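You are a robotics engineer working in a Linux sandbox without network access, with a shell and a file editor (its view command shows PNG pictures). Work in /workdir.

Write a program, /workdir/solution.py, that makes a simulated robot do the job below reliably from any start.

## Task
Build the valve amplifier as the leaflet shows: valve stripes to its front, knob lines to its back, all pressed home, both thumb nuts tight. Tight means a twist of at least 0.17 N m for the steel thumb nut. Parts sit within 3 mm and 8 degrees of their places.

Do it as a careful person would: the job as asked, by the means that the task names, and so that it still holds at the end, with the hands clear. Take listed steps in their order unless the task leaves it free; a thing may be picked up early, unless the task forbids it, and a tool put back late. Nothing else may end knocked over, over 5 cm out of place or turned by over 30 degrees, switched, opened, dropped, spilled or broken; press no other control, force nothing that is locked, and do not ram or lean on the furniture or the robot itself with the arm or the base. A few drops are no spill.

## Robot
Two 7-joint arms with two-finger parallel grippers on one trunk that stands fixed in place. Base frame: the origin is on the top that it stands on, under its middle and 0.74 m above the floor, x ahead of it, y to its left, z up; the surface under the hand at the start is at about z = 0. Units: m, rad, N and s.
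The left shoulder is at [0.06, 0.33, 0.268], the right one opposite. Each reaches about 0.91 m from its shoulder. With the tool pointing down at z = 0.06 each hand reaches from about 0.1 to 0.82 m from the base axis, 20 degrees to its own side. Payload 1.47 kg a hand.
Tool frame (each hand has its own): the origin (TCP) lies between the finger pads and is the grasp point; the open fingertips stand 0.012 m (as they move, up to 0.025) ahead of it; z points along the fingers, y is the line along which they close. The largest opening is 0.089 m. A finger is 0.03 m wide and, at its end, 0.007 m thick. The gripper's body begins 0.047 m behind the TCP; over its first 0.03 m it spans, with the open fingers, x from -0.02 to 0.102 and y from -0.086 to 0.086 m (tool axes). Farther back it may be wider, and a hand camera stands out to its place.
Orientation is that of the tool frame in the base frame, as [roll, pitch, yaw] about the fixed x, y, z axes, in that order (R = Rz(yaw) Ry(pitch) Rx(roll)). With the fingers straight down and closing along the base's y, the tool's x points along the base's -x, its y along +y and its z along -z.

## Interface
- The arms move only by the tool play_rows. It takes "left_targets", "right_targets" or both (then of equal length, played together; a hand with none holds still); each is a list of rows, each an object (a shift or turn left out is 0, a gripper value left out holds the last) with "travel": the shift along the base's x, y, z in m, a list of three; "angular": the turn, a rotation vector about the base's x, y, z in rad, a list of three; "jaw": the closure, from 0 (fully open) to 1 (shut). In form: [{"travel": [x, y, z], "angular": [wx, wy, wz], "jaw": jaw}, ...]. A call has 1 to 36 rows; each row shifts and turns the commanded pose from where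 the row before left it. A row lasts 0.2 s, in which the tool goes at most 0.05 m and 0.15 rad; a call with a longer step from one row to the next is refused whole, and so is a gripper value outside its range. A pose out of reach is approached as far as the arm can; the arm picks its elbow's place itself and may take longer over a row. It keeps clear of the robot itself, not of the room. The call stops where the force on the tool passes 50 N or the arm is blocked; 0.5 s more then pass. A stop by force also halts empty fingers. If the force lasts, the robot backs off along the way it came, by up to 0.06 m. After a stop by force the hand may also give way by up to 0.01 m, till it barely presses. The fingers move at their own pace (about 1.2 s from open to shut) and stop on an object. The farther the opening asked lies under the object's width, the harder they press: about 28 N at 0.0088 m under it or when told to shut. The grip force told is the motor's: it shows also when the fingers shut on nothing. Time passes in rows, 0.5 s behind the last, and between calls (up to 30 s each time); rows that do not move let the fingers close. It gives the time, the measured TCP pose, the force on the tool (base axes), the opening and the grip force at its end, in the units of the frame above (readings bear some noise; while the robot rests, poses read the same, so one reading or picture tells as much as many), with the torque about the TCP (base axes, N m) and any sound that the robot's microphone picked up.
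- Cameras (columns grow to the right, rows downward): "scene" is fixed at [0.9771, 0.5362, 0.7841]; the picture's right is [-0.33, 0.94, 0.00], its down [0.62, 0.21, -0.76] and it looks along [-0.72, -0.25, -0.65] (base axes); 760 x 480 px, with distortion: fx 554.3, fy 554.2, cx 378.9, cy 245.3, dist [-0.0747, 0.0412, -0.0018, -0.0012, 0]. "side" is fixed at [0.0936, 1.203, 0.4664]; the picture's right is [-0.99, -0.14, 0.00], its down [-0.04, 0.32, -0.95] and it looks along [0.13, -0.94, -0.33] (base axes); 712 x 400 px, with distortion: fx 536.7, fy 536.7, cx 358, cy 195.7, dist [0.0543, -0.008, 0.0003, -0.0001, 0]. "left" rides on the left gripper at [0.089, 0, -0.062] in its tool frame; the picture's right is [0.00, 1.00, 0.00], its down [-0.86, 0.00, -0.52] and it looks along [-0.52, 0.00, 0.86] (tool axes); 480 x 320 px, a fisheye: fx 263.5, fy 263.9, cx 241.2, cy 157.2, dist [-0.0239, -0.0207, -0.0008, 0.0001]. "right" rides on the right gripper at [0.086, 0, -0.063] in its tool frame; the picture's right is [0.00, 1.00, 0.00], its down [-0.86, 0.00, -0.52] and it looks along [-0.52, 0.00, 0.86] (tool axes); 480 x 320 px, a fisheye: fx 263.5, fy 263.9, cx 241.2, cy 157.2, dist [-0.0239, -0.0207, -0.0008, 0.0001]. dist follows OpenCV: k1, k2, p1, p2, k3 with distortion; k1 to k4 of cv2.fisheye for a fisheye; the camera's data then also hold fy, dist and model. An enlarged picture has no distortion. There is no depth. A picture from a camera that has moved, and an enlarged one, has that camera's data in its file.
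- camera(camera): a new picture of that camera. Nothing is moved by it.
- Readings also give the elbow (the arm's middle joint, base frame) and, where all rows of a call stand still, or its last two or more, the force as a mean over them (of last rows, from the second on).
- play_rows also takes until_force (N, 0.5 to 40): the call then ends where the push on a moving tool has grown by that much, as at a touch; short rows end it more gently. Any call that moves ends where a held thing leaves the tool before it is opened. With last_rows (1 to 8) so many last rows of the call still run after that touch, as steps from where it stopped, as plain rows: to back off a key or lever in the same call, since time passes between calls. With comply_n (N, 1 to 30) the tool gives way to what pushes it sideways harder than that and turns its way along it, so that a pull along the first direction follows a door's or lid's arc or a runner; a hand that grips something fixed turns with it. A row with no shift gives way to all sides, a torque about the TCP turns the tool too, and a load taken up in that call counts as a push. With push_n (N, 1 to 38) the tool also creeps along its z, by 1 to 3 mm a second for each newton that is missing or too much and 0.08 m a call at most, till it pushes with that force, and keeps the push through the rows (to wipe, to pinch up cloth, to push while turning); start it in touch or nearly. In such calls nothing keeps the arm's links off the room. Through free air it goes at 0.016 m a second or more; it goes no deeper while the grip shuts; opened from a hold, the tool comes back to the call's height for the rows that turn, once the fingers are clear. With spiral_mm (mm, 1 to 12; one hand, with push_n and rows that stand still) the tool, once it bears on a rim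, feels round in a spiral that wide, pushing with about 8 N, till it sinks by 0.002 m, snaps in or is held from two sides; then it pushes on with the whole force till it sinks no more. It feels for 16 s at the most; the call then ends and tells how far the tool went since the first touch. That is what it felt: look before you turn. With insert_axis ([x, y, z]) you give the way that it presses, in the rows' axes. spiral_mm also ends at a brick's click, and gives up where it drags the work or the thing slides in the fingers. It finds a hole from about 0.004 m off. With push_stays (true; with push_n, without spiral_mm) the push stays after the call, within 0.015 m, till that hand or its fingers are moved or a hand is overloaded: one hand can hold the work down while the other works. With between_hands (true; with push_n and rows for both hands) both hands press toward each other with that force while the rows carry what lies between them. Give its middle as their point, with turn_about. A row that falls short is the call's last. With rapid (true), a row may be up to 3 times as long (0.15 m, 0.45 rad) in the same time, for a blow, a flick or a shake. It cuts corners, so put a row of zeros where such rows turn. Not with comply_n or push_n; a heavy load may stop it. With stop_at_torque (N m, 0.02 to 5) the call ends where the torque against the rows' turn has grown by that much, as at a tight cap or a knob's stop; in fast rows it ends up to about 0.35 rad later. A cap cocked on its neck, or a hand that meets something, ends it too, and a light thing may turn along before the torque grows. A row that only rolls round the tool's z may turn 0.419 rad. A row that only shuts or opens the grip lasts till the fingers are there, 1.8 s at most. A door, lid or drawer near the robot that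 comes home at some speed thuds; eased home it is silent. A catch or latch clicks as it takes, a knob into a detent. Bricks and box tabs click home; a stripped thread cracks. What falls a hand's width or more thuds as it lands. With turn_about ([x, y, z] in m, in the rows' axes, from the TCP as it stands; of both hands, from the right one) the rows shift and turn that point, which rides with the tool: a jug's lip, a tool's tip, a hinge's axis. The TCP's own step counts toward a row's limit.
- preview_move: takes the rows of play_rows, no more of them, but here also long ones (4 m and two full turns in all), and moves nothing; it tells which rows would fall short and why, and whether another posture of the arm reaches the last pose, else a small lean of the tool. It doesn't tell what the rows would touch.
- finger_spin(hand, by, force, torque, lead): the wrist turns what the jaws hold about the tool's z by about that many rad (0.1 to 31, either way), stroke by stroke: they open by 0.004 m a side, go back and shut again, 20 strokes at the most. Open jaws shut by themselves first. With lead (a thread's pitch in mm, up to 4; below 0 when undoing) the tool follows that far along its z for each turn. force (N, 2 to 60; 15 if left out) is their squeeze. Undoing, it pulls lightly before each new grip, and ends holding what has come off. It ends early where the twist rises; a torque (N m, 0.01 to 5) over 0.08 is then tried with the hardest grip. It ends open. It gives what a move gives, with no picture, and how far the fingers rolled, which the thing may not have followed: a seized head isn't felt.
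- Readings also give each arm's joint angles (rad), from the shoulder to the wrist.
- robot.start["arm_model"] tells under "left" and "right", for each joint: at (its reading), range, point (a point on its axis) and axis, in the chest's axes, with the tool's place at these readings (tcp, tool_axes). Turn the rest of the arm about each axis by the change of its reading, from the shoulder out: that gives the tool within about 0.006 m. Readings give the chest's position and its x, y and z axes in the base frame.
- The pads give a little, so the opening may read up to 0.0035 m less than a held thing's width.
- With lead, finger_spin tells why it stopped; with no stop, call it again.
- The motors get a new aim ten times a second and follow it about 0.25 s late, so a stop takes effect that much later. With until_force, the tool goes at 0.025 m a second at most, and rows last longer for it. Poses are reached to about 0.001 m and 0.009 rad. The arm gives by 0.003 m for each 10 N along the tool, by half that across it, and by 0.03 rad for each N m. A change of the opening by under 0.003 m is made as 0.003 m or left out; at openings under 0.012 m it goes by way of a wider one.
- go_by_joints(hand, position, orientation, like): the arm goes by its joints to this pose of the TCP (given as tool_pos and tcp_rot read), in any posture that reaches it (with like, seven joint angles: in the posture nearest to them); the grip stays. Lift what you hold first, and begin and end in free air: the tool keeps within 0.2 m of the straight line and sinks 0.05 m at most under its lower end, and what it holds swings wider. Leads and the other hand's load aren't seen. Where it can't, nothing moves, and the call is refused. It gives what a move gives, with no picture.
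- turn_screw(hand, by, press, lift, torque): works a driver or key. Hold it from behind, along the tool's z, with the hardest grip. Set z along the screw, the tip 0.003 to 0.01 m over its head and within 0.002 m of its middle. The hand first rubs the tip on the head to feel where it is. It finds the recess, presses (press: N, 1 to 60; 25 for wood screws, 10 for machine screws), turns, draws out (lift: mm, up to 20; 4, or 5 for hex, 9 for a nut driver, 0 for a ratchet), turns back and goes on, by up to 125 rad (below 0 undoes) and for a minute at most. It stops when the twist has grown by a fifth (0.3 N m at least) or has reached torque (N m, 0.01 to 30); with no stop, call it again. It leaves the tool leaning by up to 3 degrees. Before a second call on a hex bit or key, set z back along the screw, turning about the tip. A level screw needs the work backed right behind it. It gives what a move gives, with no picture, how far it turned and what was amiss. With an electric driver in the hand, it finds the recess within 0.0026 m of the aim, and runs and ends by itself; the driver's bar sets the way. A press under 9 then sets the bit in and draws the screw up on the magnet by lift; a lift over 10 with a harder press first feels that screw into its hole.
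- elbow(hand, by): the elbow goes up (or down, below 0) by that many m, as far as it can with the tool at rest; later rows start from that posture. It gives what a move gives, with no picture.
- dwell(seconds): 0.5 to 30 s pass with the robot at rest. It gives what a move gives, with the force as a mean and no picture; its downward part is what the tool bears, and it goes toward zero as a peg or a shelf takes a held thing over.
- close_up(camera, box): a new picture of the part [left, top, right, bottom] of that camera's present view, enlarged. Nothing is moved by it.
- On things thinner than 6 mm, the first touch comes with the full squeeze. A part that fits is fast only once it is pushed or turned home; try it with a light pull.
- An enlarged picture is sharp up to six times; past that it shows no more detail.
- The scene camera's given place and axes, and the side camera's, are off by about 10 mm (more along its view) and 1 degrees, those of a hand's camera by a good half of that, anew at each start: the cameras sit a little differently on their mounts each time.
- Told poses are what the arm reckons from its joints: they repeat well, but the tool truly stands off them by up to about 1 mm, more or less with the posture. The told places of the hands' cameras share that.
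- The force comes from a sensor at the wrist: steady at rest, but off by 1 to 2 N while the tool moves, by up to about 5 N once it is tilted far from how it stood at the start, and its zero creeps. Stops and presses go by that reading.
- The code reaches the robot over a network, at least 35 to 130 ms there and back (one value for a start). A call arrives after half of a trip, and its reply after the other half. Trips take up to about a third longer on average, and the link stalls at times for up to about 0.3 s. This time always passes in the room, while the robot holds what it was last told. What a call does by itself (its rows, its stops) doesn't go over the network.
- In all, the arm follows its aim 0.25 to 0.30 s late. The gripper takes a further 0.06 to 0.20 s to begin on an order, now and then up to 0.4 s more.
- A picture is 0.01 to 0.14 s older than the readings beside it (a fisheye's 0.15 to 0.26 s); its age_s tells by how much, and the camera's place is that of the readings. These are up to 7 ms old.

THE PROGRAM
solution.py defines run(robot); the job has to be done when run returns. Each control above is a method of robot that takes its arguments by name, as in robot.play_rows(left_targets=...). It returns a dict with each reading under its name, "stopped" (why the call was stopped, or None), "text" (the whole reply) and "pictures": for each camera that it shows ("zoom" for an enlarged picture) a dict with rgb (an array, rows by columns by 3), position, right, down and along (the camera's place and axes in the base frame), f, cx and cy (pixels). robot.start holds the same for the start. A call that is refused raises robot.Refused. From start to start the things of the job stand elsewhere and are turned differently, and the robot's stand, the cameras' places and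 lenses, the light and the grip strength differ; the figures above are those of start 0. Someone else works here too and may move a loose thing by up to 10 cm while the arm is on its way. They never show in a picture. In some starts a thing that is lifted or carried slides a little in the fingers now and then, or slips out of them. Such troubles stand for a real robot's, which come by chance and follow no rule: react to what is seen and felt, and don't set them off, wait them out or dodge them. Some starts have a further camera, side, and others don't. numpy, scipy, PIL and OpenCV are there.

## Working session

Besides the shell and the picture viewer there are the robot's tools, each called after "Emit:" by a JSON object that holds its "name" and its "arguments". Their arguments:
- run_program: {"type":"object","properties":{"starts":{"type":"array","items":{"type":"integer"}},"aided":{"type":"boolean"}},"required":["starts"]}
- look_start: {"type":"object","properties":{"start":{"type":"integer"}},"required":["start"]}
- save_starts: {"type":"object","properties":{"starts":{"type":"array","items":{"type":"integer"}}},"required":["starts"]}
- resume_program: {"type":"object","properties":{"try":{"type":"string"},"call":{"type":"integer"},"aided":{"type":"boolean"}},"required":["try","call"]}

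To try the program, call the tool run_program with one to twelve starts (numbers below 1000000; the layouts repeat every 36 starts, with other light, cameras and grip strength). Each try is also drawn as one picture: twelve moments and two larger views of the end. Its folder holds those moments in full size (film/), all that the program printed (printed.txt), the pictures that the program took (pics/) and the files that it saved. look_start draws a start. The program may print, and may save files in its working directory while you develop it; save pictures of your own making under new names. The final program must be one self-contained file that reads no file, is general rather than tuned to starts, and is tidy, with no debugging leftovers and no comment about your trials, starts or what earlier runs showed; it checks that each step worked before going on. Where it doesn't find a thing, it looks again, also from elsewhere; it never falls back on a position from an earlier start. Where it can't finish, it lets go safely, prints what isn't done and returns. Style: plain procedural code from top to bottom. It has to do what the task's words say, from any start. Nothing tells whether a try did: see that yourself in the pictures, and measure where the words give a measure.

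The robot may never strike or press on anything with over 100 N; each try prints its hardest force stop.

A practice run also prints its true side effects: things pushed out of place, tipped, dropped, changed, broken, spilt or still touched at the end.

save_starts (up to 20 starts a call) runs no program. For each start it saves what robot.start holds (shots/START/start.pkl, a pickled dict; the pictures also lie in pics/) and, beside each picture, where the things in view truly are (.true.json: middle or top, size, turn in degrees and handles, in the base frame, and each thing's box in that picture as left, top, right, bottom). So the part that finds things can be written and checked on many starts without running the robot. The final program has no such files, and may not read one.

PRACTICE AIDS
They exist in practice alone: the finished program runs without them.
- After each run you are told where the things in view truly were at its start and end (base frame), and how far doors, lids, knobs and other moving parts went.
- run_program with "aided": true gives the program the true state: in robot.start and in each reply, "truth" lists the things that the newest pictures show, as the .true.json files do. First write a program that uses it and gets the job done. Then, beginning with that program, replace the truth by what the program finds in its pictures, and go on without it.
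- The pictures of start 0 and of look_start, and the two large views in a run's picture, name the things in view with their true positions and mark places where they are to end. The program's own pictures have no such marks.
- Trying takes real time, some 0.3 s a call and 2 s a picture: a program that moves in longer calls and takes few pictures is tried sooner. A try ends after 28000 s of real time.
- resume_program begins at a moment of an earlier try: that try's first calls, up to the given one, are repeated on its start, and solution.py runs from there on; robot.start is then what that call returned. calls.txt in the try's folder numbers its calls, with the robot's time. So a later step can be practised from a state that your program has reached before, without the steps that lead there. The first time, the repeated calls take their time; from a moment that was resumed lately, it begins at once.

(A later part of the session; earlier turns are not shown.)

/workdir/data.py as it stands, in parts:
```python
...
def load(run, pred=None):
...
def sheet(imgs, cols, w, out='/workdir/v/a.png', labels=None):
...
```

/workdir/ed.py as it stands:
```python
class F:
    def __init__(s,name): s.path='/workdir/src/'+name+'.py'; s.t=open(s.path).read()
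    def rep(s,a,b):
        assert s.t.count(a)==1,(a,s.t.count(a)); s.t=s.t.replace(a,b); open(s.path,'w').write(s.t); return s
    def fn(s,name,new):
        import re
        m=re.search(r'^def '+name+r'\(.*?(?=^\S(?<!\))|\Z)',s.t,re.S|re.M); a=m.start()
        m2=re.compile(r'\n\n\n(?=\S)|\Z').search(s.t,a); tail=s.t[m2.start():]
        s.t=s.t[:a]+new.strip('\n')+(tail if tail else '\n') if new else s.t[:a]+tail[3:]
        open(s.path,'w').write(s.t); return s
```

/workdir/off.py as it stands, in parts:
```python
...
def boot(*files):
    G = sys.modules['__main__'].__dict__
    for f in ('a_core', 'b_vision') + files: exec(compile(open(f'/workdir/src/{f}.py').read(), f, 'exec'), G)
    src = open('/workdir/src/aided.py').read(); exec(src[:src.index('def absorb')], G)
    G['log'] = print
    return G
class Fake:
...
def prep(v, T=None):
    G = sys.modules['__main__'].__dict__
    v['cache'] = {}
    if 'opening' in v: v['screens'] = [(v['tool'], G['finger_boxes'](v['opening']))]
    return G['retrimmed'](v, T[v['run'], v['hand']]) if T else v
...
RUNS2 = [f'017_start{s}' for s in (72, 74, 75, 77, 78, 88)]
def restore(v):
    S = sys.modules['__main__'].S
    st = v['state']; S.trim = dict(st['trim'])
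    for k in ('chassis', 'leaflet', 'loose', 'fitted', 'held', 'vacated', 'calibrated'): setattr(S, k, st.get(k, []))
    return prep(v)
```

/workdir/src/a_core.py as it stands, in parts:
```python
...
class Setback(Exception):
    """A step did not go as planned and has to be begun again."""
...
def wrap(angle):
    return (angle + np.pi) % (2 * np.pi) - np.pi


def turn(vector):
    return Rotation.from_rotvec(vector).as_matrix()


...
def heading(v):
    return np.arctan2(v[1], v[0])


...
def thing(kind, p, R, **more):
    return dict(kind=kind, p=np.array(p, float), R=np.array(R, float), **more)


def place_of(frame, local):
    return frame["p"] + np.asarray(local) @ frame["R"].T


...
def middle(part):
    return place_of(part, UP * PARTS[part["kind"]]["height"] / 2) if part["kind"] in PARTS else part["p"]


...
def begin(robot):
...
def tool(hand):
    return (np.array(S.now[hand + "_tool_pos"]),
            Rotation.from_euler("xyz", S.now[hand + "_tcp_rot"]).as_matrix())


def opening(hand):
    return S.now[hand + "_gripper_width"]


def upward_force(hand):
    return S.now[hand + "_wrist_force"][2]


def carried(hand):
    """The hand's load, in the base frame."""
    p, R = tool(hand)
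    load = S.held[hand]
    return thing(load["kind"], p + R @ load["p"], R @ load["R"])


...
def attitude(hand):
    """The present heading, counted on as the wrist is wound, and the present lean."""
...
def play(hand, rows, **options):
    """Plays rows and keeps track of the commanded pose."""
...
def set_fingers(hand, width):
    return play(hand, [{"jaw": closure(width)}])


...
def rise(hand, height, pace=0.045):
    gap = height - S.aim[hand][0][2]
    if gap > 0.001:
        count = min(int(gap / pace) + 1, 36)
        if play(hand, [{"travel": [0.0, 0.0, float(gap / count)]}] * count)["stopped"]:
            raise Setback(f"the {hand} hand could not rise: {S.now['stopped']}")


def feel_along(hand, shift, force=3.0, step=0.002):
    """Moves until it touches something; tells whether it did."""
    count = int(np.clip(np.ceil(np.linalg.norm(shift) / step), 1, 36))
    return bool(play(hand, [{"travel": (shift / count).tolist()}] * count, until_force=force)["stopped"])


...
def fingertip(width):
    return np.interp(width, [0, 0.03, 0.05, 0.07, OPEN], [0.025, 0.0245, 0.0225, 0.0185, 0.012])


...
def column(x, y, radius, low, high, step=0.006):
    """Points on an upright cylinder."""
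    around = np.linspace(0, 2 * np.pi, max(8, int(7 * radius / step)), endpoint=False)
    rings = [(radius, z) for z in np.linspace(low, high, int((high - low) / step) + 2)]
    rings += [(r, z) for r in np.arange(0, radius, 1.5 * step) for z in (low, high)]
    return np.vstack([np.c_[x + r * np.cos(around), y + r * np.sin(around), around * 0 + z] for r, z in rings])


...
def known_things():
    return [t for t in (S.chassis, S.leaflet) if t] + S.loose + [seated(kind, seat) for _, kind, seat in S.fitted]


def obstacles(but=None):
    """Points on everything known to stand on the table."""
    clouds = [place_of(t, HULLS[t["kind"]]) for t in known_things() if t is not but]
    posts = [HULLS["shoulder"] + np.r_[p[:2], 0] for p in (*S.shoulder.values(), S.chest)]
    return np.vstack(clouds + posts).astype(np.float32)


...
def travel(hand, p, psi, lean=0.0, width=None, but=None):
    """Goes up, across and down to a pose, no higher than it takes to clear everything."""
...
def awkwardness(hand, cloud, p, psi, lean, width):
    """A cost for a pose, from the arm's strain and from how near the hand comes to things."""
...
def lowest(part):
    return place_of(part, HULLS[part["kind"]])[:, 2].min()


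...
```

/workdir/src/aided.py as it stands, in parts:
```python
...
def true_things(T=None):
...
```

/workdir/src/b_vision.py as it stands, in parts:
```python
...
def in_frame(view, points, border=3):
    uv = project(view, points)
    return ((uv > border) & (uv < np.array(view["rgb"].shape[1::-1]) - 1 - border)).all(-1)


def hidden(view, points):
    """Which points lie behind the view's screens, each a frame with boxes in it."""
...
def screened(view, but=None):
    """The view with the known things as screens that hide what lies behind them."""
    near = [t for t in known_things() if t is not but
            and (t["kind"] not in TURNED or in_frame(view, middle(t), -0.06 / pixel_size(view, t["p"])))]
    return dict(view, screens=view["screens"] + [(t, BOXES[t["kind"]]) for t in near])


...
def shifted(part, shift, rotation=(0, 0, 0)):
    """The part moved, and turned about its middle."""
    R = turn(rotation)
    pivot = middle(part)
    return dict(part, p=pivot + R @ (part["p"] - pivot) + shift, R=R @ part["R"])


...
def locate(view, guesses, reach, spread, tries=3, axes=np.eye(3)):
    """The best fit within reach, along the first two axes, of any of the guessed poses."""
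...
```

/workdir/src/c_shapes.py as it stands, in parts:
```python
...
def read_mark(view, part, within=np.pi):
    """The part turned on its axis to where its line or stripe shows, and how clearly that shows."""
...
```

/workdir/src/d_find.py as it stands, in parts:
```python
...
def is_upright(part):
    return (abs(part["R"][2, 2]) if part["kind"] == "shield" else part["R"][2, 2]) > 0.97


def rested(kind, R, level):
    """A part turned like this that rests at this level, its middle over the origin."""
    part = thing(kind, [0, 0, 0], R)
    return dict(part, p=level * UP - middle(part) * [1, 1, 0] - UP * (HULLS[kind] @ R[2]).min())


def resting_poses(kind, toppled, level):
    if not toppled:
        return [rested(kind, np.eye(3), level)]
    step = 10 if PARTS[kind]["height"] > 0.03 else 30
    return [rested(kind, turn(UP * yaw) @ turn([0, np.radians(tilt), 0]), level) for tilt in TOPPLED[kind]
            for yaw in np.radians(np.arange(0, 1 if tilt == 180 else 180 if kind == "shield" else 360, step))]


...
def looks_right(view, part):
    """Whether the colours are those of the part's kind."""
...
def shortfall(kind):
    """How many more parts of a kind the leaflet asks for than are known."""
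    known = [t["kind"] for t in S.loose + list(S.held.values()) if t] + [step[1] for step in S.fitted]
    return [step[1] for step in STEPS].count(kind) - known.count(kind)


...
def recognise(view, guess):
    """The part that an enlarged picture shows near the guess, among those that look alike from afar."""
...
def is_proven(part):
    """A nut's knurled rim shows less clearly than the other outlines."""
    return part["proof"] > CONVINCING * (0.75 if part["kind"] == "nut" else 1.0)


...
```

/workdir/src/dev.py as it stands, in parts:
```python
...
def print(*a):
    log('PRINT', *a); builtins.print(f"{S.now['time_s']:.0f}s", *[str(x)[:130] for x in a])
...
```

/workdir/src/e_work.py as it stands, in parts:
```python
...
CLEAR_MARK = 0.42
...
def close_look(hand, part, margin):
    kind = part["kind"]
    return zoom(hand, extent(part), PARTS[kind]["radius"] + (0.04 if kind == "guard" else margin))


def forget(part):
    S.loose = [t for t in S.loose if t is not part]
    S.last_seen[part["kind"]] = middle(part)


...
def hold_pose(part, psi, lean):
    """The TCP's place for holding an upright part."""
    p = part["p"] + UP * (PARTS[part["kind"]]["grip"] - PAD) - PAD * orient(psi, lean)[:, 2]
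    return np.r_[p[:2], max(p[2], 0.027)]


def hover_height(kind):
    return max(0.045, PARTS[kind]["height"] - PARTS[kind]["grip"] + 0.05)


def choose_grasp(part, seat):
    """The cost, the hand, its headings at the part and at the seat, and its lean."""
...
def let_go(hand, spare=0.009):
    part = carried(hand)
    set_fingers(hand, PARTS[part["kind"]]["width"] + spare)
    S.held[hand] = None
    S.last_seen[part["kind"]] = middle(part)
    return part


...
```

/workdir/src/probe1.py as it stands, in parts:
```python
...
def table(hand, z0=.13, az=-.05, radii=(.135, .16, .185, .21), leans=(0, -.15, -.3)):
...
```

View /workdir/v/a.png

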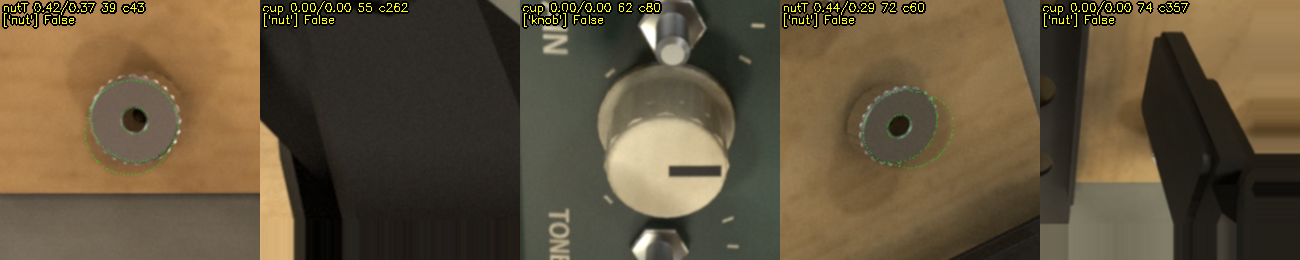

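```bash
cd /workdir && cat > r14.py <<'EOF'
from off import *
boot('c_shapes','d_find','e_work')
T=pickle.load(open('trims.pkl','rb'))
for run,pred in (('015_start39',lambda d:d['call']==43),('017_start72',lambda d:d['call']==60),('015_start55',lambda d:d['call']>283 and d['dist'] is None),('015_start42',lambda d:d['call']>256 and d['dist'] is None)):
    begin(Fake(run))
    for v in load(run,pred):
        TT=true_things(v['truth']); v=restore(v) if run in RUNS2 else prep(v,T); S.loose=[]; S.fitted=[]
        for t in TT:
            if t['kind']!='nut' or middle(t)[2]>.04 or not in_frame(v,middle(t),50) or hidden(v,middle(t)[None])[0]: continue
            if run[-2:] in('55','42') and t['tilt']<30: continue
            out=[]
            for top in (False,True):
                G=[shifted(s,middle(t)*[1,1,0]) for s in resting_poses('nut',top,.005)]
                f=locate(v,G,.018,[.003,.003,.0015]+[.15*top]*3)
                out.append('tilt %.0f ev %.0f pr %.2f z %.1f %s'%(np.degrees(np.arccos(np.clip(f['R'][2,2],-1,1))),f['evidence'],f['proof'],lowest(f)*1e3,looks_right(v,f)))
            print(run,v['call'],'true',t['tilt'],'camz %.2f'%v['at'][2],'f %.0f'%v['f'],out)
EOF
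python r14.py
```

```text
015_start39 43 true 0 camz 0.45 f 1638 ['tilt 0 ev 23 pr 0.33 z 5.5 True', 'tilt 36 ev 31 pr 0.35 z 6.3 True']
015_start39 43 true 0 camz 0.45 f 1638 ['tilt 0 ev 15 pr 0.29 z 5.4 True', 'tilt 36 ev 13 pr 0.24 z 6.5 True']
017_start72 60 true 0 camz 0.38 f 1096 ['tilt 0 ev 26 pr 0.26 z 5.9 True', 'tilt 48 ev 14 pr 0.23 z 5.6 True']
017_start72 60 true 0 camz 0.38 f 1096 ['tilt 0 ev 25 pr 0.19 z 5.6 True', 'tilt 53 ev 29 pr 0.28 z 4.0 True']
015_start42 262 true 50 camz 0.45 f 414 ['tilt 0 ev 2 pr 0.18 z 5.1 True', 'tilt 48 ev 4 pr 0.23 z 5.0 True']
015_start42 265 true 50 camz 0.45 f 1431 ['tilt 0 ev 1 pr 0.10 z 5.4 True', 'tilt 50 ev 27 pr 0.36 z 4.5 True']
015_start42 266 true 50 camz 0.45 f 1308 ['tilt 0 ev 3 pr 0.13 z 5.1 True', 'tilt 50 ev 23 pr 0.35 z 5.0 True']
015_start42 268 true 50 camz 0.14 f 952 ['tilt 0 ev -1 pr 0.12 z 3.7 True', 'tilt 49 ev 51 pr 0.43 z 3.5 True']
```

```bash
cd /workdir && cat > e4.py <<'EOF'
from ed import F
d=F('d_find')
d.rep('''    return max(fits, key=lambda t: t["evidence"])''','''    return max(fits, key=lambda t: t["evidence"] * (1.5 if abs(t["R"][2, 2]) > 0.97 else 1.0))''')
d.rep('''    if not toppled:
        return [rested(kind, np.eye(3), level)]''','''    if not toppled:
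        return [rested(kind, S.chassis["R"], level)]''')
d.rep('''    last = S.last_seen.get(kind, S.chassis["p"])
''','''    S.loose = [t for t in S.loose if shortfall(t["kind"]) >= 0]
    last = S.last_seen.get(kind, S.chassis["p"])
''')
a=F('a_core')
a.rep("S.loose, S.fitted, S.vacated, S.failed_grips = [], [], [], []","S.loose, S.fitted, S.vacated = [], [], []")
a.rep('''    hulls["leaflet"] =''','''    hulls["cup"] = column(0, 0, 0.0145, 0, 0.012)
    hulls["leaflet"] =''')
a.rep('''    """Points on everything known to stand on the table."""
    clouds = [place_of(t, HULLS[t["kind"]]) for t in known_things() if t is not but]
''','''    """Points on everything known to stand on the table, and where the fingers have met something unknown."""
    clouds = [place_of(t, HULLS[t["kind"]]) for t in known_things() if t is not but]
    clouds += [place_of(t, HULLS["cup"]) for t in S.vacated if stood_in_cup(t)]
    clouds += [point for t in S.loose for point in t.get("bumps", [])]
''')
a.rep('''def apart(a, b):''','''def is_upright(part):
    return (abs(part["R"][2, 2]) if part["kind"] == "shield" else part["R"][2, 2]) > 0.97


def stood_in_cup(part):
    return part["kind"] in VALVES and is_upright(part) and part["p"][2] < 0.03


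def apart(a, b):''')
d.fn('is_upright','')
e=F('e_work')
e.fn('examine','''
def examine(hand, part):
    """Brings what is known of a loose part up to date from close by."""
    kind, upright = part["kind"], is_upright(part)
    view = screened(close_look(hand, part, 0.018), part)
    if kind != "guard" and not part.get("examined"):
        seen = recognise(view, dict(part, level=lowest(part)))
        if is_proven(seen) and (seen["kind"], is_upright(seen)) != (kind, upright):
            part.update(seen, examined=True)
            raise Setback(f"the {kind} is not what it seemed from afar")
    tilt = 0.02 if upright else 0.1
    seen = locate(view, [part], 0.014, [0.002, 0.002, 0.004, tilt, tilt, max(tilt, 0.03)])
    if seen["score"] < CONVINCING - 0.04 or kind != "guard" and not (seen["proof"] > 0.26 and looks_right(view, seen)):
        forget(part)
        raise Setback(f"the {kind} is not where it was")
    level = min((0.0, BOARD + 0.001 * (kind in VALVES), DECK), key=lambda z: abs(z - seen["p"][2]))
    if upright and abs(level - seen["p"][2]) < 0.004:
        ray = middle(seen) - view["at"]
        seen = shifted(seen, ray * (level - seen["p"][2]) / ray[2])
    if apart(middle(seen), middle(part)) > 0.005:
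        seen.update(bumps=[], marked=False)
    part.update(seen, examined=True)
    return view


def change_side(hand, part, tried):
    """Hovers over a part with the camera on a side that has not been tried."""
    kind, cloud = part["kind"], obstacles(part)
    tried.append(attitude(hand)[0])

    def hover(psi):
        return hold_pose(part, psi, 0.0) + UP * hover_height(kind), psi, 0.0, PARTS[kind]["width"] + 0.02

    psi = min(np.radians(np.arange(0, 360, 10)),
              key=lambda psi: awkwardness(hand, cloud, *hover(psi)) - 4 * min(abs(wrap(psi - np.array(tried))).min(), 2.1))
    travel(hand, *hover(psi))


def find_mark(hand, part):
    """Examines a loose part and learns how it is turned, going round it if its mark does not show."""
    tried = []
    for _ in range(4):
        view = examine(hand, part)
        marked, contrast = read_mark(view, part)
        if contrast > CLEAR_MARK:
            part.update(R=marked["R"], marked=True)
        if part.get("marked"):
            return
        change_side(hand, part, tried)
    forget(part)
    raise Setback(f"the mark on the {part['kind']} does not show")
''')
e.fn('pick_upright','''
def pick_upright(part, seat):
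    """Hovers over a part until its place and its mark are certain, and takes it as the seat needs it."""
    kind = part["kind"]
    _, hand, psi, seat_psi, lean = choose_grasp(part, seat)
    for _ in range(5):
        spot = hold_pose(part, psi, lean)
        travel(hand, spot + UP * hover_height(kind), psi, lean, PARTS[kind]["width"] + 0.02)
        find_mark(hand, part) if kind in MARKED else examine(hand, part)
        viewer = hand
        _, hand, psi, seat_psi, lean = choose_grasp(part, seat)
        same_view = hand == viewer and (kind not in VALVES or abs(wrap(psi - attitude(hand)[0])) < 0.6)
        if same_view and apart(spot, hold_pose(part, psi, lean)) < 0.008:
            part["R"] = turn(UP * (psi - seat_psi + heading(S.chassis["R"][:, 0])))
            return take(hand, part, hold_pose(part, psi, lean), psi, lean)
    raise Setback(f"the {kind} does not keep its place")
''')
e.fn('take','''
def take(hand, part, p, psi, lean):
    """Goes down round a part, grips it and lifts it."""
    kind = part["kind"]
    width = PARTS[kind]["width"]
    travel(hand, p + UP * hover_height(kind), psi, lean, width + 0.02)
    touched = feel_along(hand, p - S.aim[hand][0], 5, 0.004)
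    at, R = tool(hand)
    if touched and at[2] > p[2] + 0.008:
        tips = [at + R @ [0, y * (width / 2 + 0.014), fingertip(opening(hand))] for y in (-1, 1)]
        part["bumps"] = part.get("bumps", []) + tips
        raise Setback(f"something is in the way of the fingers at the {kind}")
    unloaded = upward_force(hand) if not touched else 0.0
    set_fingers(hand, 0.0)
    forget(part)
    if abs(opening(hand) - width) > (0.004 if is_upright(part) else 0.008):
        set_fingers(hand, max(width, opening(hand)) + 0.012)
        raise Setback(f"the fingers missed the {kind}")
    p, R = tool(hand)
    load = thing(kind, (part["p"] - p) @ R, R.T @ part["R"], width=opening(hand))
    S.held[hand] = shifted(load, middle(load) * [0, -1, 0])
    S.vacated.append(part)
    for lift in (0.009, 0.018):
        rise(hand, p[2] + lift, 0.005)
        if is_stuck(hand, unloaded) and not work_loose(hand, unloaded):
            feel_along(hand, p - S.aim[hand][0], 6)
            S.loose.append(let_go(hand))
            raise Setback(f"the {kind} does not come loose")


def is_stuck(hand, unloaded):
    """Whether the hand bears clearly more than its load weighs."""
    return unloaded - upward_force(hand) > (3.5 if S.held[hand]["kind"] == "guard" else 2.0)
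''')
e.fn('work_loose','''
def work_loose(hand, unloaded):
    """Rocks a part that sticks in its holder about its foot; tells whether that has freed it."""
    pivot = (carried(hand)["p"] + 0.01 * UP - tool(hand)[0]).tolist()
    for axis in np.eye(3)[[1, 1, 0, 0, 1, 1, 0, 0]]:
        rows = [{"angular": (0.1 * way * axis).tolist()} for way in (1, 1, -1, -1, -1, -1, 1, 1) * 4]
        play(hand, rows + [{}] * 3, turn_about=pivot)
        if not is_stuck(hand, unloaded):
            return True
    return False
''')
e.fn('holds','''
def holds(hand):
    return S.held[hand] is not None and abs(opening(hand) - S.held[hand]["width"]) < 0.005
''')
e.rep('''        S.held[hand] = thing(kind, (seen["p"] - p) @ R, R.T @ seen["R"])
''','''        S.held[hand].update(p=(seen["p"] - p) @ R, R=R.T @ seen["R"])
''')
e.rep('''    S.held[hand] = thing(part["kind"], (part["p"] - p) @ R, R.T @ part["R"])
''','''    S.held[hand] = thing(part["kind"], (part["p"] - p) @ R, R.T @ part["R"], width=PARTS[part["kind"]]["width"])
''')
EOF
python e4.py; sed -n '/^def resting_places/,/^# ---.*fitting/p' src/e_work.py | head -5; python - <<'EOF'
import json,glob
for s in (16,24,10,19):
    T={}
    for f in glob.glob(f'/workdir/shots/{s}/pics/*.true.json'):
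        d=json.load(open(f)); d=d if isinstance(d,list) else d.get('things') or d.get('truth')
        for t in d: T[t['name'],tuple(t['centre'])]=t
    print(s,[(t['name'],t['centre'],t['yaw'],t['tilt']) for t in T.values() if 'valve' in t['name'] and 'guard' not in t['name'] or 'chassis' in t['name']])
EOF
python - <<'EOF'
import cv2,sys
sys.path.insert(0,'/workdir')
from data import *
ims=[cv2.imread(f'/workdir/shots/{s}/pics/000_scene.png')[200:480,300:640,::-1] for s in (16,24,10,19)]
sheet(ims,2,680,labels=[16,24,10,19])
EOF
```

```text
def resting_places(kind):
    """Where parts have stood and nothing stands now: cups for valves, level ground for the others."""
    places = []
    for part in S.vacated:
        cup = part["kind"] in VALVES and is_upright(part)
16 [('amplifier chassis', [0.262, 0.2, 0.085], -106.0, 0), ('valve shield', [0.524, 0.623, 0.033], -1.0, 0), ('valve shield', [0.456, 0.513, 0.042], 161.0, 0), ('short valve', [0.215, 0.455, 0.047], -65.0, 0), ('short valve', [0.29, 0.545, 0.047], -120.0, 0), ('tall valve', [0.251, 0.529, 0.024], -20.0, 91), ('tall valve', [0.36, 0.5, 0.055], -105.0, 0), ('fat valve', [0.29, 0.455, 0.058], -55.0, 0)]
24 [('amplifier chassis', [0.282, 0.205, 0.085], -91.0, 0), ('valve shield', [0.454, 0.519, 0.042], -104.0, 0), ('valve shield', [0.56, 0.459, 0.033], 164.0, 0), ('short valve', [0.215, 0.455, 0.047], -65.0, 0), ('short valve', [0.29, 0.545, 0.047], -120.0, 0), ('tall valve', [0.215, 0.545, 0.055], -80.0, 0), ('tall valve', [0.364, 0.46, 0.025], 164.0, 91), ('fat valve', [0.29, 0.455, 0.058], -55.0, 0), ('valve board', [0.32, 0.5, 0.011], -90.0, 0)]
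10 [('amplifier chassis', [0.315, 0.212, 0.085], -89.0, 0), ('valve shield', [0.426, 0.357, 0.02], 2.0, 90), ('valve shield', [0.434, 0.572, 0.042], 49.0, 0), ('short valve', [0.265, 0.455, 0.047], -65.0, 0), ('short valve', [0.34, 0.545, 0.047], -120.0, 0), ('tall valve', [0.265, 0.545, 0.055], -80.0, 0), ('tall valve', [0.41, 0.5, 0.055], -105.0, 0), ('fat valve', [0.34, 0.455, 0.058], -55.0, 0), ('valve board', [0.37, 0.5, 0.011], -90.0, 0)]
19 [('amplifier chassis', [0.273, 0.222, 0.085], -92.0, 0), ('valve shield', [0.343, 0.569, 0.042], -65.0, 0), ('valve shield', [0.455, 0.16, 0.033], -153.0, 0), ('short valve', [0.215, 0.455, 0.047], -65.0, 0), ('short valve', [0.283, 0.562, 0.048], 68.0, 0), ('tall valve', [0.215, 0.545, 0.055], -80.0, 0), ('tall valve', [0.36, 0.5, 0.055], -105.0, 0), ('fat valve', [0.29, 0.455, 0.058], -55.0, 0)]
```

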